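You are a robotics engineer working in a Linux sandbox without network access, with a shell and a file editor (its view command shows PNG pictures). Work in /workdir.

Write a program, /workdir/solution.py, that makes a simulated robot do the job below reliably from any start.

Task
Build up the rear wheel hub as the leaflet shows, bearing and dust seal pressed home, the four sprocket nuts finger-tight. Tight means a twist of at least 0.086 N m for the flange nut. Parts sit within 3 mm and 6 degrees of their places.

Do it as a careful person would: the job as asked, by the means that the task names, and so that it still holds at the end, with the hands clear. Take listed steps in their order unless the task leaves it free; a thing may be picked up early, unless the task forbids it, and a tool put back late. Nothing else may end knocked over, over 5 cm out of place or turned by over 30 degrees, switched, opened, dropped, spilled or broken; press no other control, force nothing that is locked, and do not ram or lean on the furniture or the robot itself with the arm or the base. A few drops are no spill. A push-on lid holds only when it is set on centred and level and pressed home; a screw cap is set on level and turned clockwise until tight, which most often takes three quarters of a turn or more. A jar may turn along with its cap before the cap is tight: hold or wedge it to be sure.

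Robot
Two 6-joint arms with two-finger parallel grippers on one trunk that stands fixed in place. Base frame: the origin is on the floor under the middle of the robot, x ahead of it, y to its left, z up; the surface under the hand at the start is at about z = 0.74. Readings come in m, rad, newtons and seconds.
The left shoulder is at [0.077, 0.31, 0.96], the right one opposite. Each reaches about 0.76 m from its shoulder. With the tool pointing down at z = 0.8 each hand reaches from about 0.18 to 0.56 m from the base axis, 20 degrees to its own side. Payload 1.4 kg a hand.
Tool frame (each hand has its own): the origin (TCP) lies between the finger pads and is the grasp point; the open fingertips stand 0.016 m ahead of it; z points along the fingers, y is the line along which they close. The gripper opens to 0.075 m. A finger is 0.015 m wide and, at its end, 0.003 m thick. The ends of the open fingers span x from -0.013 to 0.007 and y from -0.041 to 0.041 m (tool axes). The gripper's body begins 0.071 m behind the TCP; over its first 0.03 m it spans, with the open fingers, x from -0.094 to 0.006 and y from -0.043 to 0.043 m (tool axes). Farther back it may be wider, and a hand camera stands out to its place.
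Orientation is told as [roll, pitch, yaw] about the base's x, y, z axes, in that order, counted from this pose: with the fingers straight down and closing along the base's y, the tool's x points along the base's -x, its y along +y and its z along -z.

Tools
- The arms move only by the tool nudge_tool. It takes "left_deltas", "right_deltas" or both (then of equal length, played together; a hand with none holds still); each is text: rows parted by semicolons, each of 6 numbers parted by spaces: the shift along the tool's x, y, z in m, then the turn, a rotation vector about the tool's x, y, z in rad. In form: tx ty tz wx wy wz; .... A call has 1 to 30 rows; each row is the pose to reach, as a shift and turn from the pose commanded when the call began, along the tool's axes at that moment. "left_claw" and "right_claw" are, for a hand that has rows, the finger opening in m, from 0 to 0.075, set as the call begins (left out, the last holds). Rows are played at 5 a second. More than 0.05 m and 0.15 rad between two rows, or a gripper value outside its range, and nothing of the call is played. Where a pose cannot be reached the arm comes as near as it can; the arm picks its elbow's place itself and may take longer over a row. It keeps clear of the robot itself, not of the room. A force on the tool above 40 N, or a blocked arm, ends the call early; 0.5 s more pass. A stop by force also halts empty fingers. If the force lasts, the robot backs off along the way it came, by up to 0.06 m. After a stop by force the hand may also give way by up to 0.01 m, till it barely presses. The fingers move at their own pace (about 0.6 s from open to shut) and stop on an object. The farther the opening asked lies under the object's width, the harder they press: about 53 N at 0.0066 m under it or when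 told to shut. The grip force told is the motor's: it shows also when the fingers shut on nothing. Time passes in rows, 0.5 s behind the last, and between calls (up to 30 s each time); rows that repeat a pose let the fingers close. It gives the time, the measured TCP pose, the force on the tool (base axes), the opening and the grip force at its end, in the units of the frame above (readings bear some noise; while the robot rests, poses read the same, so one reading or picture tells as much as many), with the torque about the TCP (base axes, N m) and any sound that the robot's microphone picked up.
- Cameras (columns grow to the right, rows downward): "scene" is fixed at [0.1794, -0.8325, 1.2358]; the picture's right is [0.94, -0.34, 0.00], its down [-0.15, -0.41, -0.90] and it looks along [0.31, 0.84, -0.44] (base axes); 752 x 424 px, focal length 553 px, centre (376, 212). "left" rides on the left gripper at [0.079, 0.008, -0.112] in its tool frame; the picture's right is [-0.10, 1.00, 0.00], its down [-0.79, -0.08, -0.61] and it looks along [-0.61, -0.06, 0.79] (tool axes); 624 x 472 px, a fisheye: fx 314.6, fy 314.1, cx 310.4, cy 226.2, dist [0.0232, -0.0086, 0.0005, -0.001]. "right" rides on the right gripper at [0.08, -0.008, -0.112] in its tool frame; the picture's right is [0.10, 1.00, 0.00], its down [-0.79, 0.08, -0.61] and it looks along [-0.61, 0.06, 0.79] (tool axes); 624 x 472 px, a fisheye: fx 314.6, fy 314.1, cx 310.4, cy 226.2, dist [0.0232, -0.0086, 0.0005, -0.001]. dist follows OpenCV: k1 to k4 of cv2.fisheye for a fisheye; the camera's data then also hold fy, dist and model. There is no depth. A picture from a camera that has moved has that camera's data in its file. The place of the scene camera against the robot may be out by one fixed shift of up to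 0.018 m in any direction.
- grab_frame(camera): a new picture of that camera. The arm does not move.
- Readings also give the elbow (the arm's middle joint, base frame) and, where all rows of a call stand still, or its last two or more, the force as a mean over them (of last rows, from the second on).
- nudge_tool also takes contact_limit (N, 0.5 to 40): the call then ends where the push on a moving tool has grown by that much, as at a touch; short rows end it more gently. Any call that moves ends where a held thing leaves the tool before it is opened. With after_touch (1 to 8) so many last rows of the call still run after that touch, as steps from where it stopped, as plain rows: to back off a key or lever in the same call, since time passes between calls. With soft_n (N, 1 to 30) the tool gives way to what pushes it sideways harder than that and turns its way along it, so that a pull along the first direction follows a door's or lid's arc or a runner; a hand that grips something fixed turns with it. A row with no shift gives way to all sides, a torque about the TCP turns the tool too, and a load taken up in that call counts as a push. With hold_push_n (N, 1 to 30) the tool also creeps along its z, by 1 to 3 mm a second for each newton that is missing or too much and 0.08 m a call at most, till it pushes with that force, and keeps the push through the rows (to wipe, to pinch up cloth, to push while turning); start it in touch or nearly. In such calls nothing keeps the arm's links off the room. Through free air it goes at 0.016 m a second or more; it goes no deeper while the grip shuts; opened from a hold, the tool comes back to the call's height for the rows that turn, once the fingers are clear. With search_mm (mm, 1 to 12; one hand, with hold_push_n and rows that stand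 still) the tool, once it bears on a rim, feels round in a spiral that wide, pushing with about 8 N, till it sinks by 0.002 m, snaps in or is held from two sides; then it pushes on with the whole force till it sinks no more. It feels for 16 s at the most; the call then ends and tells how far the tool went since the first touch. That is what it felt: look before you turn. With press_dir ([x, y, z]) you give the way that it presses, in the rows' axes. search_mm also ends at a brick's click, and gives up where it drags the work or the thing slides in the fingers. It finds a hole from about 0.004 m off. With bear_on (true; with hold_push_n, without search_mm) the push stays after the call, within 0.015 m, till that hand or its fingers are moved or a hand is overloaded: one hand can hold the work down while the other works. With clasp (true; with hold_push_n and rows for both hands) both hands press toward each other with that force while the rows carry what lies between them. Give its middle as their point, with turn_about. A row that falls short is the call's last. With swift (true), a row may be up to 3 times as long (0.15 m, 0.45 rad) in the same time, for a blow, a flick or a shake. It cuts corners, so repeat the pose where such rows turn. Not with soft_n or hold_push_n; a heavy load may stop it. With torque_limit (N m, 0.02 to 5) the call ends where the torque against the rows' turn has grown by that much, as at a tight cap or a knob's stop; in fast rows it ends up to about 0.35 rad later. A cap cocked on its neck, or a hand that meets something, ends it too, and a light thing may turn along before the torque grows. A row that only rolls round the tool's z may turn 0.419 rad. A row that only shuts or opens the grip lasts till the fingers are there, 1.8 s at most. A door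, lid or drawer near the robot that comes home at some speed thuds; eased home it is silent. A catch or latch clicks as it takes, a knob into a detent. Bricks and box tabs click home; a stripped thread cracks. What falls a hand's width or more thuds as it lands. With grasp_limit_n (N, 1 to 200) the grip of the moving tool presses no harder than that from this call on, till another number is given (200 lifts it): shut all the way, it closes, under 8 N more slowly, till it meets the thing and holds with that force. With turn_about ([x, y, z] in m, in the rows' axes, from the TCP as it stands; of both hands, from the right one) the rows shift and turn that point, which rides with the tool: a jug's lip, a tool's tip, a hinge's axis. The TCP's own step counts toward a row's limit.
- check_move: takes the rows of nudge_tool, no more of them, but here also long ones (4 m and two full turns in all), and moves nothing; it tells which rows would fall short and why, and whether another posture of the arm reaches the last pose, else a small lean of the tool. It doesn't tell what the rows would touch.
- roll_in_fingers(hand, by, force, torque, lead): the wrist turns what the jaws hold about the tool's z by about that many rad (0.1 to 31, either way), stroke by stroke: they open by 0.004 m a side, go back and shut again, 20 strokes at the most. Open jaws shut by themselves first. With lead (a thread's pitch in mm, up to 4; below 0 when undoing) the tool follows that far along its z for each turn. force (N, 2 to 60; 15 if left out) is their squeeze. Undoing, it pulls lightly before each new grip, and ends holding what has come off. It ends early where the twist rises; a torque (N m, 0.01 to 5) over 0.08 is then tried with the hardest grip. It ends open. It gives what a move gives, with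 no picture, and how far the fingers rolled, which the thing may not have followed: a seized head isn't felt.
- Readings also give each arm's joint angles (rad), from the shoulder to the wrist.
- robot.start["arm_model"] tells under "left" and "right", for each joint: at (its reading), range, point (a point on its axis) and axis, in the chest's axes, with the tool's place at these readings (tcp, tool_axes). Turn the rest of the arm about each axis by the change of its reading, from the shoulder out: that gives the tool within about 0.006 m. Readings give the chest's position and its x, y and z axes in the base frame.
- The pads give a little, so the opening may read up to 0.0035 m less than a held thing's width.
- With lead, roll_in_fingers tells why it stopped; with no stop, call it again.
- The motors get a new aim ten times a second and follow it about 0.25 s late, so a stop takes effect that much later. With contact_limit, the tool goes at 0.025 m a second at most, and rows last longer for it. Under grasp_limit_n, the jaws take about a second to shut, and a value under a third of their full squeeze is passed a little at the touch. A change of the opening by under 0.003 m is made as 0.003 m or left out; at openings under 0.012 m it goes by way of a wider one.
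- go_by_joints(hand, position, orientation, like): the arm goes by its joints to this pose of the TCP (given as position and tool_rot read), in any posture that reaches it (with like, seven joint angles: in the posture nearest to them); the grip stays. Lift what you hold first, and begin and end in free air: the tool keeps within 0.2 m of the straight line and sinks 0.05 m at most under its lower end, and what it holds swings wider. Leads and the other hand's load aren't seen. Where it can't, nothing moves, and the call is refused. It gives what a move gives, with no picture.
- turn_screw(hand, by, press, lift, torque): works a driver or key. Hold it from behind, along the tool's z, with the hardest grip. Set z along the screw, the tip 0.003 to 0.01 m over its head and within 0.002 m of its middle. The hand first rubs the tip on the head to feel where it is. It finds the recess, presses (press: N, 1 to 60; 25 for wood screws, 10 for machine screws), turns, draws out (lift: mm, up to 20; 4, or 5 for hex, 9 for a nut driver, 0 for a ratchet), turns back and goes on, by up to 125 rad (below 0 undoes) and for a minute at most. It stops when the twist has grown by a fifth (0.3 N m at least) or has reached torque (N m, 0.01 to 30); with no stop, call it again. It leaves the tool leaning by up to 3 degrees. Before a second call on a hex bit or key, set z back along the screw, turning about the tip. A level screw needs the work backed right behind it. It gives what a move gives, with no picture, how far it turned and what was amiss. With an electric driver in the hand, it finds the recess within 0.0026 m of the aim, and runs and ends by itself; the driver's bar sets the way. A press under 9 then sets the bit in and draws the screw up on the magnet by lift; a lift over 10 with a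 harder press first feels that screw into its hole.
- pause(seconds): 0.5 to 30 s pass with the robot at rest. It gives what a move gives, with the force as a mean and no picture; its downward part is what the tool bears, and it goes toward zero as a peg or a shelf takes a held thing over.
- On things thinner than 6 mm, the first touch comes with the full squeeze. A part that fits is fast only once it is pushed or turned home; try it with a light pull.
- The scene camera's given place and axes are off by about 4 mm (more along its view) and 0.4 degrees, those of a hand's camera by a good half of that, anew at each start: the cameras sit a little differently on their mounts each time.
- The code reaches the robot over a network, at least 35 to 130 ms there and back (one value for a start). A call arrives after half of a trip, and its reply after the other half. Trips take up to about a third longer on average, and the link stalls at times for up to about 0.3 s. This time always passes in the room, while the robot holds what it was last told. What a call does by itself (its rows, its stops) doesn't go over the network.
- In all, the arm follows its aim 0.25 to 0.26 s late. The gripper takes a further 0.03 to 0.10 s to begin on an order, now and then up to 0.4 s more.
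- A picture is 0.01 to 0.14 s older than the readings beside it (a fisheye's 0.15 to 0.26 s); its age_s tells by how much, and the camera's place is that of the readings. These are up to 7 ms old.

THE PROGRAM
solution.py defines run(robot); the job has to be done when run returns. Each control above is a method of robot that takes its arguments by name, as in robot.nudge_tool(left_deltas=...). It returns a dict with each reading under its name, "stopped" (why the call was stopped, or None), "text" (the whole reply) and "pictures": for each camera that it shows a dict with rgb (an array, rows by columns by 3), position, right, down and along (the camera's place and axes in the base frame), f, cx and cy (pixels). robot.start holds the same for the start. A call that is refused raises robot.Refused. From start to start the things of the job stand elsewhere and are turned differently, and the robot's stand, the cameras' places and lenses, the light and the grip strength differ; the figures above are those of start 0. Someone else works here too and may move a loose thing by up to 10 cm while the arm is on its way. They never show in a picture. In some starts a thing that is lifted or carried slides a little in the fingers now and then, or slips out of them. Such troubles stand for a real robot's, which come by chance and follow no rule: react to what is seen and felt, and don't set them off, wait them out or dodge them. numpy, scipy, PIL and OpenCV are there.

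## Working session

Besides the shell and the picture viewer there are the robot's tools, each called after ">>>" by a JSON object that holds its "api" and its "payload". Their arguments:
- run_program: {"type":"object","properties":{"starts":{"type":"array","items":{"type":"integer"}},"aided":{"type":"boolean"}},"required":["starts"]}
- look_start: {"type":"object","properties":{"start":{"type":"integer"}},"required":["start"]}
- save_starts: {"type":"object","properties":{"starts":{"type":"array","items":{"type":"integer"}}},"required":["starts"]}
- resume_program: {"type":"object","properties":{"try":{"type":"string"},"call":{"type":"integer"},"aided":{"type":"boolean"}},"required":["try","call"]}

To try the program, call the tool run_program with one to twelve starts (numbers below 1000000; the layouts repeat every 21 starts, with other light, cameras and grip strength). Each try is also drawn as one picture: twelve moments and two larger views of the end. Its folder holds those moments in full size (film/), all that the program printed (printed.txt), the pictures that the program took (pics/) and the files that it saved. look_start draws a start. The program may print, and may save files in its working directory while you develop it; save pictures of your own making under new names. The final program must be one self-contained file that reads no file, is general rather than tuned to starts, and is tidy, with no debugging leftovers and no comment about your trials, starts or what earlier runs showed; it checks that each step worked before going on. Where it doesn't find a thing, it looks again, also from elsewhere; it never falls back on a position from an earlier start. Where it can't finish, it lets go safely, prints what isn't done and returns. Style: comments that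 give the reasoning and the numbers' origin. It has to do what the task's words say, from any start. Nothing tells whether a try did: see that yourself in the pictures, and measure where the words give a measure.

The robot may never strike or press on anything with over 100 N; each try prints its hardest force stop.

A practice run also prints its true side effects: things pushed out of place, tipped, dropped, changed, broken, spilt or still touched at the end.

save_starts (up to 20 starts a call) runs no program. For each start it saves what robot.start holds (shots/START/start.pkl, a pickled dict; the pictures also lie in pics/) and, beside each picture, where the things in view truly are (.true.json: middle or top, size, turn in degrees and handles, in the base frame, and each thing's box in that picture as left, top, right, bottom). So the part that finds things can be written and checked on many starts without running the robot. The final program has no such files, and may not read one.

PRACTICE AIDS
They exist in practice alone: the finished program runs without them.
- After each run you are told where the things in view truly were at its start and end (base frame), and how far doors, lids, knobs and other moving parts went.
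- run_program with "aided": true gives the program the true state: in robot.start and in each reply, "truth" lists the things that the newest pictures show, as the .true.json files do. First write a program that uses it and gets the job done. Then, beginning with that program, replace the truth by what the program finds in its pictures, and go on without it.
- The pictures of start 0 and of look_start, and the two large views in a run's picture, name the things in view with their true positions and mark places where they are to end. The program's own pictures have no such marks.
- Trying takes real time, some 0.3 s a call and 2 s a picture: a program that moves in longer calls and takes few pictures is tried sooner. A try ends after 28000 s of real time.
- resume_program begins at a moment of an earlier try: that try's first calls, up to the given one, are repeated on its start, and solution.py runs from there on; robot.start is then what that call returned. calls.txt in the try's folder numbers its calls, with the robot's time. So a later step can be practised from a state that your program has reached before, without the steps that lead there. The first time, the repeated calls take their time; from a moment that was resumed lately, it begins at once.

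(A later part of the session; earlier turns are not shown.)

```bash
# where it is let down to, and below which it has gone in. `lean` is the most at which the fingers may bring it.
Seat = collections.namedtuple("Seat", "home hover low inside lean")
SEATS = {TUBES: Seat(15, 53, 41, 46.5, 0.36), BEARINGS: Seat(50, 65.5, 54, 59.5, 0.36), DAMPERS: Seat(38, 66, 46, 55, 0.3),
         CARRIERS: Seat(45.5, 66, 45, 50, 0.3), SPROCKETS: Seat(24.3, 46, 35, 40, 0.65), NUTS: Seat(30.3, 45, 35, 39.3, 0.01),
         SEALS: Seat(29, 42, 32, 36, 0.22), COLLARS: Seat(29, 42, 28, 33, 0.36)}
POCKETS = [turn(z=yaw + np.pi / 4) @ shift(POCKET * MM) for yaw in QUARTERS]
CROSSWISE = [shift(*np.array(STUDS[index]) * MM) for index in (0, 2, 1, 3)]
SURVEY = [(0.4, 0.45), (0.64, 0.45), (0.68, 0.16), (0.54, 0.02), (0.4, 0.13)]     # places to look at, on each hand's side
NUT_RANGE = 0.42                 # within this of a shoulder, upright fingers reach all studs of the hub
EASY_RANGE = 0.53                # within this they reach its pockets with little lean
PITCH, STROKE = 1.25 * MM, 120 * DEG


class Job:
    def __init__(self, robot):
        self.bench, readings = Bench(), dict(robot.start)
        self.refusal = robot.Refused
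        self.hands = [Hand(robot, side, readings, self.bench) for side in SHOULDERS]
        self.base = None             # the part that the next ones are lined up with
        self.site = None             # where the hub is to be built up
        self.rack = None             # where the sprocket's rack is

    def use(self, hand):
        """Gets the other hand out of the way."""
        for other in self.hands:
            if other is not hand:
                other.park()
        return hand

    @staticmethod
    def range(hand, places):
        return length(places[..., :2] - SHOULDERS[hand.side][:2])

    def nearest_hand(self, place):
        return min(self.hands, key=lambda hand: self.range(hand, place))

    # -- getting to know the arms and the bench

    def get_bearings(self):
        self.bench.parts, calibration, views = [], Calibration(self.hands), []
        for hand in self.hands:
            views += [self.use(hand).look_at((x, y * np.sign(SHOULDERS[hand.side][1]), TABLE), (0.33, 0.38, 0.44)) for x, y in SURVEY]
        for view in views[::2]:
            calibration.add_fingers(view)
        hub = self.spot_hub(views, calibration)
        for hand in self.hands[::-1]:
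            views += self.circle_hub(self.use(hand), hub, calibration)
        self.map_bench(views, hub)
        # Parts to both sides of the hub extend the calibration over the bench.
        for part in self.bench.all(CARRIERS) + self.bench.all(DAMPERS):
            for view in self.bench.best_views(views, part.kind, part.pose, part)[:8]:
                fit = self.bench.refine(view, part.shape, part.pose, spread(10, 10, 5, 8), 8, part)
                if fit.match > SURE:
                    calibration.add(view, fit, part)
        misses = calibration.solve()
        LOG("cal", np.percentile(misses, (50, 75, 90, 100)), len(misses))
        if np.median(misses) > 20:
            raise Setback("the pictures don't agree on where the arms are")
        self.map_bench(views, hub)

    def spot_hub(self, views, calibration):
        """Finds the hub while the cameras' places are still degrees off."""
        found = []
        for view in sorted(views, key=lambda view: abs(view.eye[1]))[:6]:
            for _, guess in itertools.islice(self.bench.patches([view], HUBS), 2):
                if self.bench.best_views([view], HUBS, guess):
                    found.append((self.bench.refine(view, HUB, guess, spread(20, 20, 4, 8), 25, yaws=HUBS.yaws()[::3], reach=9), view))
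            if found and max(fit.match for fit, _ in found) > SURE:
                fit, view = max(found, key=lambda pair: pair[0].match)
                self.base = Part(HUBS, fit.pose)
                self.bench.parts.append(self.base)
                calibration.add(view, fit, self.base)
                calibration.solve()
                return self.base
        raise Setback("the hub isn't to be seen")

    def circle_hub(self, hand, hub, calibration):
        """Looks at the hub from postures that differ as much as they can, and calibrates the arm on it."""
        poses = hand.vantages(hub.pose[:3, 3] + 0.05 * UP, (0.2, 0.25, 0.3), (-1.1, -0.55, 0, 0.55, 1.1), (-0.8, 0, 0.8))
        poses = poses[(poses[:, 2, 3] > TABLE + 0.135) & (poses[:, 2, 2] < -np.cos(0.65))]
        joints, order, views = hand.solve(poses) * [2, 2, 2, 1.5, 1.5, 0.7], [0], []
        while len(order) < min(8, len(poses)):
            order.append(length(joints[:, None] - joints[order]).min(axis=1).argmax())
        for pose in poses[sorted(order, key=lambda index: joints[index, 5]) if len(poses) else []]:
            hand.travel(pose, 0.05, rest=4)
            view = hand.look()
            fit = self.bench.refine(view, HUB, hub.pose, spread(20, 20, 4, 5), 20 if len(views) > 2 else 60, hub, reach=9)
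            fit = view.fit(HUB, fit.pose, spread(20, 20, 4, 5))
            LOG("circle", hand.side, fit.match, offset(hub.pose, fit.pose))
            if fit.match > 0.5:
                calibration.add(view, fit, hub)
                calibration.add_fingers(view)
                calibration.solve()
                views.append(view)
        if len(views) < 5:
            raise Setback("too few views of the hub")
        return views

    def map_bench(self, views, hub):
        for view in views:
            view.locate()
        self.bench.parts = [hub]
        self.bench.chart(views)
        self.bench.search(views)
        self.rack = next((part.pose[:2, 3] for part in self.bench.all(SPROCKETS)), None)

    def find(self, kind, count):
        """Looks until so many parts of a kind are known: where one was last or may be, then all over the bench."""
        views, seen = [], []
        anywhere = [np.array([x, y]) for x in (0.4, 0.55, 0.7) for y in np.arange(-0.6, 0.55, 0.18)]
        while len(self.bench.all(kind)) < count:
            hints = [place for _, which, place in sorted(self.bench.hints, key=lambda hint: -hint[0]) if which is kind]
            others = sorted(anywhere, key=lambda place: length(place - seen[0]) if seen else -self.bench.gaps(place))
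            places = [place for place in hints + others if all(length(place - done) > 0.04 for done in seen)]
            if not places:
                raise Setback(f"no {kind.name} is to be found")
            seen.append(places[0])
            try:
                views.append(self.use(self.nearest_hand(places[0])).look_at((*places[0], TABLE)))
            except Setback as setback:
                print(setback)
                continue
            self.bench.review(views[-1])
            self.bench.search(views[-3:])
            LOG("find", kind.name, places[0], [kind.name for kind in self.bench.missing()])
        if kind is HUBS:
            self.base = self.bench.all(HUBS)[0]

    # -- making room

    def way_gaps(self, places, start, end):
        """How far places lie from the strip that the hub sweeps between two points."""
        run = end - start
        along = np.clip(dot(places - start, run) / (dot(run, run) + 1e-9), 0, 1)
        return length(places - start - along[..., None] * run) - HUBS.radius

    def in_the_way(self, sites):
        """For each loose part: whether it keeps the hub from being drawn to each of these sites."""
        start, blocking = self.base.pose[:2, 3], {}
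        for part in self.bench.parts:
            if part is not self.base:
                blocking[part] = np.any([(self.way_gaps(disc[:2], start, sites) < disc[2] + 0.012) | (length(sites - disc[:2]) < HUBS.radius + disc[2] + 0.02)
                                         for disc in part.discs()], axis=0)
        return blocking

    def choose_site(self):
        """A place where one hand reaches all studs upright and the other as much as can be, with few parts in the way."""
        main = self.nearest_hand(np.mean([part.pose[:2, 3] for part in self.bench.parts if part.kind in (HUBS, NUTS, CARRIERS, SPROCKETS)], axis=0))
        other = self.hands[1 - self.hands.index(main)]
        sites, margins = GRID[::2, ::2][self.bench.margin[::2, ::2] > 0.06], self.bench.margin[::2, ::2][self.bench.margin[::2, ::2] > 0.06]
        costs = (200 * np.maximum(self.range(main, sites) - NUT_RANGE + 0.005, 0) + 25 * np.maximum(self.range(other, sites) - 0.46, 0)
                 + 60 * np.maximum(0.08 - margins, 0) + 2 * length(sites - self.base.pose[:2, 3]))
        costs += sum(blocks * (1 + part.kind.weight / 3) for part, blocks in self.in_the_way(sites).items())
        self.site = sites[costs.argmin()]
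        LOG("site", self.site, costs.min(), self.base.pose[:2, 3])

    def fitters(self, kind):
        """The hands that can bring a part of this kind to its place."""
        reach = NUT_RANGE + 0.02 if kind is NUTS else EASY_RANGE
        return [hand for hand in self.hands if self.range(hand, self.site) < reach] or [self.nearest_hand(self.site)]

    def spots(self, part):
        """Free places where a part would be handy, as (cost, place)."""
        places, radius = GRID[::4, ::4], part.kind.radius
        room = np.minimum(self.bench.gaps(places, part), self.way_gaps(places, self.base.pose[:2, 3], self.site) - 0.015) - radius
        if self.rack is not None:
            room = np.minimum(room, length(places - self.rack) - radius - 0.11)
        edge = self.bench.margin[::4, ::4] - radius
        far = np.min([self.range(hand, places) for hand in self.fitters(part.kind)], axis=0)
        costs = 6 * np.maximum(far - 0.44, 0) + 15 * np.maximum(0.05 - room, 0) + 10 * np.maximum(0.03 - edge, 0) + 0.5 * length(places - part.pose[:2, 3])
        costs[(room < 0.02) | (edge < 0.012) | (length(places - part.pose[:2, 3]) < 0.04)] = np.inf
        while np.isfinite(costs.min()):
            cell = np.unravel_index(costs.argmin(), costs.shape)
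            yield costs[cell], places[cell]
            costs[length(places - places[cell]) < 0.035] = np.inf

    def plan(self, hands, part, goals, lean, lift, rough=False):
        """The easiest grasp with which a part can be both taken and brought to one of the goals (cost, pose)."""
        grasps, widths, leans = part.kind.grasps(rough)
        extra, goals = map(np.array, zip(*goals))
        best = Plan(np.inf, *[None] * 5)
        # A part that has to be taken off the hub again can't keep the fingers clear of the hub.
        but = [part] + [other for other in self.bench.parts if other.fitted and part.level > TABLE]
        for hand in hands:
            costs = np.where(leans <= lean, leans + hand.effort(part.pose @ grasps, widths + GAP, 0.03, *but), np.inf)
            # The few best of each lean will do.
            picks = [index for value in set(leans) for index in np.argsort(np.where(leans == value, costs, np.inf))[:200 // len(goals) + 2]
                     if leans[index] == value and np.isfinite(costs[index])]
            if picks:
                totals = costs[picks, None] + extra + hand.effort(goals @ grasps[picks, None], widths[picks, None] + 0.01, lift, *but)
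                pick, goal = np.unravel_index(totals.argmin(), totals.shape)
                if totals.min() < best.cost:
                    best = Plan(totals.min(), hand, part, grasps[picks[pick]], widths[picks[pick]], goals[goal])
        return best

    def set_aside(self, part, depth=2):
        """Moves a part to a free and handy place; where the fingers can't get at it, its nearest neighbour."""
        goals = [(cost, upright((*place, TABLE)) @ spin) for cost, place in itertools.islice(self.spots(part), 24) for spin in ALL_TURNS[::2]]
        plan = self.plan(self.hands, part, goals, 1.0, 0.03, rough=True) if goals else None
        if plan and plan.hand:
            LOG("ferry", plan)
            self.use(plan.hand).take(part, plan.grasp, plan.width)
            return plan.hand.set_down(plan.goal)
        neighbours = [other for other in self.bench.parts if other is not part and other is not self.base and not other.fitted]
        if not depth or not neighbours:
            raise Setback(f"no way to take the {part.kind.name}")
        return self.set_aside(min(neighbours, key=lambda other: length(other.pose[:2, 3] - part.pose[:2, 3]) - other.kind.radius), depth - 1)

    def draw_hub_near(self):
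        """The hub stands beyond the reach of upright fingers, so it is slid to the front of the bench."""
        self.find(HUBS, 1)
        self.choose_site()
        for _ in range(14):
            hub = self.base
            blocking = [part for part, blocks in self.in_the_way(self.site).items() if blocks]
            if length(hub.pose[:2, 3] - self.site) < 0.008:
                hub.fitted = True
                return
            if blocking:
                self.set_aside(min(blocking, key=lambda part: part.kind.weight + part.pose[0, 3]))
                continue
            goals = [(0.3 * abs(yaw), upright((*self.site, TABLE), yaw_of(hub.pose) + yaw)) for yaw in (0, -0.3, 0.3, -0.6, 0.6)]
            plan = self.plan(self.hands, hub, goals, 1.0, 0.03)
            if not plan.hand:
                raise Setback("no way to take hold of the hub")
            LOG("drag", plan)
            hand = self.use(plan.hand)
            hand.take(hub, plan.grasp, plan.width)
            start = hand.pose() @ hand.grip
            run = offset(start, plan.goal) * [1, 1, 0, 0, 0, 1]
            hand.creep(*[moved(start, run * share) @ inverse(hand.grip) for share in np.linspace(0, 1, 12)[1:]], pace=8 * MM)
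            hand.creep(moved(start, run) @ inverse(hand.grip))
            hand.bear(0)
            hand.let_go(levelled(hand.pose() @ hand.grip, TABLE))
            hand.rise()
            hand.sight(hub, 15)
        raise Setback("the hub doesn't get to its place")

    # -- fitting parts

    def see_base(self, view, pixels, *near):
        """Takes the base's pose from a view, and that of the parts on it along with it."""
        base, others = self.base, self.bench.around(self.base.pose, self.base) + list(near)
        if base.shape is CROWN:
            others = [other for other in others if other[0] is not SPROCKET]
        guess = levelled(base.pose, base.level)
        fit = view.fit(base.shape, view.slide(base.shape, guess, pixels, others), spread(3, 2, 0.6, 3), others, reach=5)
        if fit.match < DOUBTFUL:
            fits = [view.fit(base.shape, view.slide(base.shape, guess @ turn(z=yaw), 130, others), spread(6, 6, 2, 6), others, reach=9)
                    for yaw in np.arange(-40, 45, 10) * DEG]
            fit = max(fits, key=lambda fit: fit.match)
            if fit.match < DOUBTFUL + 0.1:
                raise Setback("the hub isn't where it was")
        change = fit.pose @ inverse(base.pose)
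        for part in self.bench.parts:
            if part.fitted:
                part.pose = change @ part.pose
        return fit

    def fetch(self, kind, places):
        """Takes a part that can go to one of these places on the base. Returns the hand, and the place as the part will have it."""
        seat = SEATS[kind]
        for _ in range(5):
            self.find(kind, sum(part.fitted for part in self.bench.all(kind)) + 1)
            loose = [part for part in self.bench.all(kind) if not part.fitted]
            spins = ALL_TURNS if kind is NUTS else kind.likenesses()
            goals = [(0, self.base.pose @ place @ shift(z=seat.hover * MM) @ spin) for place in places for spin in spins]
            plan = min((self.plan(self.fitters(kind), part, goals, seat.lean, 0.015) for part in loose), key=lambda plan: plan.cost)
            if plan.cost < 1.0:
                LOG("fetch", plan)
                self.use(plan.hand).take(plan.part, plan.grasp, plan.width)
                return plan.hand, inverse(self.base.pose) @ plan.goal @ shift(z=-seat.hover * MM)
            self.set_aside(min(loose, key=lambda part: self.range(self.nearest_hand(part.pose[:2, 3]), part.pose[:2, 3])))
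        raise Setback(f"no way to bring the {kind.name}")

    def gauge(self, hand, place, pixels=5, view=None):
        """From one view: the held part's pose relative to its place."""
        view = view or hand.look()
        held = hand.see_held(view, *self.bench.around(self.base.pose))
        base = self.see_base(view, pixels, (hand.part.shape, held.pose))
        relative = inverse(self.base.pose @ place) @ held.pose
        LOG("gauge", relative, held, base, view, hand)
        return relative

    def insert(self, hand, place):
        """Lines the held part up over its place and lets it down until it has gone in."""
        kind, seat = hand.part.kind, SEATS[hand.part.kind]
        keyed = kind.turns and kind is not NUTS

        def goal():
            return self.base.pose @ place @ shift(z=seat.hover * MM)

        self.gauge(hand, place, 25, hand.carry_over(goal()))
        for _ in range(4):
            for tolerance in np.array([0.6, 0.7, 0.8, 1.0, 1.2, 1.6]) * MM:
                hand.arrive(goal() @ inverse(hand.grip))
                miss = self.gauge(hand, place)
                if length(miss[:2, 3]) + keyed * abs(yaw_of(miss)) * 0.02 < tolerance and abs(miss[2, 3] - seat.hover * MM) < 3 * MM:
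                    break
            hand.creep(shift(z=seat.low * MM - miss[2, 3]) @ hand.pose())
            hand.bear(2)
            for radius in (1.2 * MM, 2.2 * MM, None):
                if self.gauge(hand, place)[2, 3] < seat.inside * MM:
                    return
                if radius:
                    here = hand.pose()
                    hand.creep(*[shift(radius * np.cos(a), radius * np.sin(a), -MM) @ here for a in np.arange(9) * np.pi / 4], shift(z=-2 * MM) @ here)
                    hand.bear(2)
        raise Setback(f"the {kind.name} doesn't go in")

    def height_of(self, hand, part, place):
        """Looks at a part that is in its place, and returns how far above home it sits (None, if it isn't there)."""
        view, home = hand.look(), SEATS[part.kind].home * MM
        self.see_base(view, 15)
        others = self.bench.around(part.pose, part)
        fits = [view.fit(part.shape, self.base.pose @ place @ shift(z=home + lift * MM) @ turn(z=yaw), spread(0.4, 2, 1.5, 1 + 9 * (part.kind is NUTS)), others, reach=4)
                for lift in (0, 2.5, 5, 8) for yaw in (NUTS.yaws() if part.kind is NUTS else [0])]
        fit = max(fits, key=lambda fit: fit.match)
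        height = (inverse(self.base.pose) @ fit.pose)[2, 3] - home
        LOG("height", part, height, fit, view, [round(fit.match, 2) for fit in fits])
        if fit.match < DOUBTFUL:
            return None
        part.pose = fit.pose
        return height

    def press(self, hand, point, forces, opening, yaw=None):
        """Presses on a point with the fingertips, harder and harder until something snaps home."""
        yaws = ALL_TURNS if yaw is None else [turn(z=yaw), turn(z=yaw + np.pi)]
        poses = np.array([shift(*point) @ spin @ tool_pose((0, 0, 0), 0, lean) @ shift(z=-TIPS) for lean in np.arange(0, 0.4, 0.04) for spin in yaws])
        costs = hand.effort(shift(z=0.02) @ poses, opening, 0.01) + 3 * np.arccos(-poses[:, 2, 2])
        pose = poses[costs.argmin()]
        hand.travel(shift(z=0.015) @ pose, opening, rest=0)
        for _ in range(2):
            hand.arrive(shift(z=5 * MM) @ pose)
        hand.creep(shift(z=-2 * MM) @ pose)
        for force in forces:
            stop = hand.bear(force)
            LOG("press", force, hand.snapped, offset(pose, hand.pose()))
            if stop or hand.snapped:
                break
        hand.bear(0)
        hand.rise()

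    def seat(self, kind, places):
        """Puts a part of this kind into one of these places, and sees that it is home."""
        hand, place = self.fetch(kind, places)
        hand.snapped = False
        self.insert(hand, place)
        part = hand.let_go(self.base.pose @ place @ shift(z=SEATS[kind].home * MM))
        part.fitted = True
        hand.rise()
        for attempt in range(3):
            height = self.height_of(hand, part, place)
            if height is None:
                break
            if height < 1.5 * MM and (hand.snapped or kind not in (BEARINGS, SEALS) or attempt == 2):
                return part
            top = apply(part.pose, (0, 0, part.shape.height))
            if kind in (BEARINGS, SEALS):
                self.press(self.use(self.nearest_hand(top)) if False else hand, top, (4, 10, 16, 22, 28, 34, 38), 27 * MM)
            else:
                self.press(hand, top, (3, 6), 0.8 * kind.radius, yaw_of(part.pose))
        self.bench.lose(part)
        raise Setback(f"the {kind.name} doesn't sit right")

    def fit_damper(self):
        filled = [part.pose[:2, 3] for part in self.bench.all(DAMPERS) if part.fitted]
        self.seat(DAMPERS, [place for place in POCKETS if all(length((self.base.pose @ place)[:2, 3] - at) > 0.02 for at in filled)])

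    def fit_carrier(self):
        self.base = self.seat(CARRIERS, [np.eye(4)])
        self.base.level = TABLE + SEATS[CARRIERS].home * MM

    def fit_sprocket(self):
        self.seat(SPROCKETS, [np.eye(4)])
        self.base.shape = CROWN

    def fit_nut(self):
        """Sets a nut on the next stud and runs it down, a third of a turn a stroke."""
        stud = CROSSWISE[sum(part.fitted for part in self.bench.all(NUTS))]
        hand, _ = self.fetch(NUTS, [stud])
        # The stroke is centred on the middle of the wrist's roll.
        ahead = heading((self.base.pose @ stud)[:2, 3] - SHOULDERS[hand.side][:2])
        facing = heading(-inverse(hand.grip)[:3, 0])
        place = stud @ turn(z=ahead + STROKE / 2 - facing - yaw_of(self.base.pose))
        self.insert(hand, place)
        foot = (inverse(self.base.pose) @ hand.pose() @ hand.grip)[2, 3]
        grasp, centred = inverse(hand.grip), tool_pose((0, 0, 5.5 * MM), facing) @ shift(z=-TIPS)
        nut, hand.part = hand.part, None
        nut.pose, nut.fitted = self.base.pose @ place @ shift(z=foot), True
        self.bench.parts.append(nut)
        home = SEATS[NUTS].home * MM
        for count in range(32):
            def swept(angle):
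                return self.base.pose @ place @ shift(z=max(foot - PITCH * angle / (2 * np.pi), home)) @ turn(z=-angle) @ grasp

            tight = self.twist(hand, swept, 3 if count else 0)
            grasp = centred
            if tight:
                hand.move([hand.aim] * 4, 0.022)
                hand.rise()
                height = self.height_of(hand, nut, stud)
                if height is not None and height < 1.5 * MM:
                    return
                break
            foot -= PITCH * STROKE / (2 * np.pi)
            hand.move([hand.aim] * 2 + [hand.solve(swept(angle)) for angle in np.r_[np.linspace(STROKE, 0, 16)[1:], 0]], 0.022)
            if count % 3 == 0:
                height = self.height_of(hand, nut, stud)
                foot = foot if height is None else home + height
            LOG("stroke", count, foot - home, offset(swept(0), hand.pose()))
        self.bench.lose(nut)
        raise Setback("the nut doesn't run down")

    @staticmethod
    def twist(hand, swept, wait):
        """One stroke with the fingers shut. Returns whether the nut has become tight."""
        angles = np.r_[np.linspace(0, STROKE, 16)[1:], STROKE]
        path = [hand.aim] * wait + [hand.solve(swept(angle)) for angle in angles]
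        while hand.play(path, 0, torque_limit=0.15):
            # The roll joint gives 0.1 rad per N m and has 0.1 N m of friction: a lag of 0.033 rad is a twist of over 0.2 N m.
            here = hand.pose()
            for angle in np.arange(1, 13) * 0.025:
                hand.move([hand.solve(here @ turn(z=angle))] * 2)
                LOG("lag", angle, (hand.aim - hand.joints())[5], hand.readings[hand.side + "_wrist_torque"][2])
                if (hand.aim - hand.joints())[5] > 0.033:
                    return True
            turned = offset(hand.pose(), swept(0))[5]
            path = hand.through([hand.solve(swept(angle)) for angle in angles if angle > min(turned, STROKE - 0.01)], 0.02)
        return False

    # -- carrying on after setbacks

    def recover(self):
        """Frees the hands: a part that is still held is stood on the bench."""
        for hand in self.hands:
            part = hand.part
            if part and (abs(hand.opening() - hand.width) > 5 * MM or part.kind is HUBS):
                self.bench.lose(hand.let_go(hand.pose() @ hand.grip))
            elif part:
                hand.rise()
                goals = np.array([upright((*place, TABLE)) @ spin for _, place in itertools.islice(self.spots(part), 30) for spin in ALL_TURNS])
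                hand.set_down(goals[(hand.effort(goals @ inverse(hand.grip), hand.width + 0.01, 0.03) + np.arange(len(goals)) / 500).argmin()])
            elif hand.readings[hand.side + "_grip_force"] > 3:
                hand.play([hand.aim] * 4, hand.opening() + GAP, grasp_limit_n=200)
            hand.rise()

    def persevere(self, step):
        """Does a step, with fresh tries after setbacks. Returns whether it got done."""
        for _ in range(7):
            try:
                self.recover()
                step()
                return True
            except (Setback, self.refusal) as setback:
                print("Setback:", setback)
        return False

    def withdraw(self):
        for hand in self.hands:
            hand.park()

    def steps(self):
        """The leaflet's steps, in its order."""
        centre = [np.eye(4)]
        return ([("finding the parts", self.get_bearings), ("drawing the hub near", self.draw_hub_near),
                 ("distance tube", lambda: self.seat(TUBES, centre)), ("bearing", lambda: self.seat(BEARINGS, centre))]
                + [(f"damper {number}", self.fit_damper) for number in (1, 2, 3, 4)]
                + [("carrier", self.fit_carrier), ("sprocket", self.fit_sprocket)]
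                + [(f"nut {number}", self.fit_nut) for number in (1, 2, 3, 4)]
                + [("dust seal", lambda: self.seat(SEALS, centre)), ("collar", lambda: self.seat(COLLARS, centre))])


def run(robot):
    job = Job(robot)
    left = job.steps()
    while left and job.persevere(left[0][1]):
        print("Done:", left.pop(0)[0])
    job.persevere(job.withdraw)
    print("Not done: " + ", ".join(name for name, _ in left) if left else "The hub is built up.")
E
python - <<'E'
from ed import *
sub('f','''[apply(inverse(self.part.pose) , self.part.hull()) @ self.grip[:3, :3].T + self.grip[:3, 3]]''','''[apply(self.grip, self.part.kind.hull)]''')
between('e','''    def hull(self):''','\n\n# ------','')
sub('e','''        self.radius = (length(self.discs[:, :2]) + self.discs[:, 2]).max()
''','''        self.radius = (length(self.discs[:, :2]) + self.discs[:, 2]).max()
        self.hull = np.vstack([arc(radius, z, at=(x, y))[::3, :3] * MM for x, y, radius, top in self.discs / MM for z in (0, top)])
''')
sub('e','Part(kind, np.eye(4)).hull()','kind.hull')
sub('e','view.project(part.hull())','view.project(apply(part.pose, part.kind.hull))')
sub('g','self.use(self.nearest_hand(top)) if False else hand','hand')
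E
cat > t4.py <<'E'
from off import *
import off
off.LOG=lambda *a:None
for i in SURV:
    S=surv(i); V=[mkview(l,True) for l in S['views']]; B=Bench(); t0=time.time(); out=[]
    for view in sorted(V, key=lambda view: abs(view.eye[1]))[:6]:
        o=[]
        for sc, guess in itertools.islice(B.patches([view], HUBS), 2):
            if B.best_views([view], HUBS, guess):
                f=B.refine(view, HUB, guess, spread(20, 20, 4, 8), 25, yaws=HUBS.yaws()[::3], reach=9)
                o.append('%.2f/%.2f/%d'%(sc,f.match,length(f.pose[:2,3]-S['hub'][:2,3])*1e3))
        out.append(','.join(o))
    print(i,'%.1f'%(time.time()-t0),' | '.join(out).replace('0.','.'))
E
python t4.py
```

```text
0 6.5 .45/.79/1,.41/.20/284 | .46/.34/202,.39/.28/295 | .50/.82/0,.42/.31/246 | .47/.79/0,.44/.36/350 | .57/.80/11,.49/.36/225 | .42/.27/294,.35/.24/306
1 6.1 .40/.20/286,.40/.22/321 | .48/.69/1,.42/.32/326 | .50/.86/1,.45/.34/339 | .48/.78/0,.35/.33/242 | .56/.38/483,.39/.22/278 | .42/.30/334,.41/.75/21
2 6.4 .48/.28/226,.47/.23/460 | .41/.20/269,.40/.25/322 | .51/.80/1,.50/.31/236 | .48/.31/195,.45/.74/0 | .42/.26/335,.38/.21/311 | .42/.23/273,.39/.21/285
3 7.0 .41/.20/336,.40/.26/284 | .39/.23/370,.38/.21/321 | .57/.84/0,.49/.31/250 | .38/.28/124,.38/.87/0 | .45/.28/447,.42/.21/366 | .39/.19/401,.38/.21/476
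4 6.1 .41/.16/245,.41/.23/276 | .44/.30/175,.41/.26/391 | .50/.72/1,.49/.28/265 | .51/.33/270,.48/.67/0 | .49/.35/192,.48/.77/9 | .42/.23/392,.42/.22/247
5 6.4 .47/.34/385,.43/.28/290 | .40/.15/295,.37/.19/349 | .52/.40/205,.50/.84/0 | .56/.80/0,.50/.27/198 | .42/.20/370,.37/.14/284 | .39/.29/280,.36/.34/310
6 6.4 .40/.20/302,.37/.16/325 | .45/.32/239,.45/.27/529 | .53/.31/185,.48/.80/0 | .51/.30/182,.37/.75/1 | .41/.21/372,.36/.17/370 | .51/.40/281,.39/.27/331
7 5.9 .49/.32/191,.40/.19/219 | .41/.17/221,.39/.23/276 | .51/.81/1,.45/.31/324 | .49/.77/0,.47/.37/441 | .50/.79/20,.44/.34/185 | .47/.79/35,.42/.25/273
8 6.7 .49/.35/196,.43/.19/182 | .59/.30/308,.48/.80/0 | .44/.35/364,.43/.32/493 | .44/.34/406,.36/.77/0 | .47/.34/201,.40/.20/211 | .49/.81/6,.41/.25/267
9 6.4 .58/.68/2,.45/.32/251 | .45/.33/264,.40/.34/295 | .49/.81/0,.42/.32/249 | .51/.74/1,.45/.32/349 | .52/.72/22,.41/.29/396 | .47/.47/332,.44/.48/79
13 6.6 .39/.17/348,.38/.22/484 | .42/.18/345,.41/.20/379 | .43/.32/149,.42/.77/0 | .50/.78/0,.49/.26/220 | .47/.19/397,.44/.21/426 | .46/.19/487,.43/.15/420
19 6.4 .40/.26/241,.39/.37/181 | .45/.37/214,.44/.80/1 | .48/.33/399,.43/.34/328 | .42/.33/325,.42/.36/425 | .42/.29/224,.37/.26/194 | .43/.33/181,.40/.21/162
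```

```bash
cd /workdir; ls; ls src dev; wc -l src/*
```

```text
__pycache__
an1.py
crop.py
dev
mont.py
pics
runs
shots
solution.py
src
src_old
start0
v
dev:
base.py
cal.py
cal_arm.py
cal_arm2.py
cal_arm3.py
cal_car.py
cal_dam.py
cal_fing.py
cal_hub.py
col.py
dims.py
e2.py
e3.py
e4.py
e5.py
ed.py
far.py
mk.sh
off.py
plotlay.py
t3.py
t4.py
t_col.py
t_det.py
t_det2.py
x1.py
x10.py
x11.py
x12.py
x13.py
x14.py
x2.py
x3.py
x4.py
x5.py
x6.py
x7.py
x8.py
x9.py
xlib.py
xman.py
xnut.py

src:
a_geometry.py
b_shapes.py
c_view.py
d_arm.py
e_bench.py
f_hand.py
g_job.py
   93 src/a_geometry.py
  159 src/b_shapes.py
  167 src/c_view.py
  195 src/d_arm.py
  263 src/e_bench.py
  219 src/f_hand.py
  486 src/g_job.py
 1582 total
```

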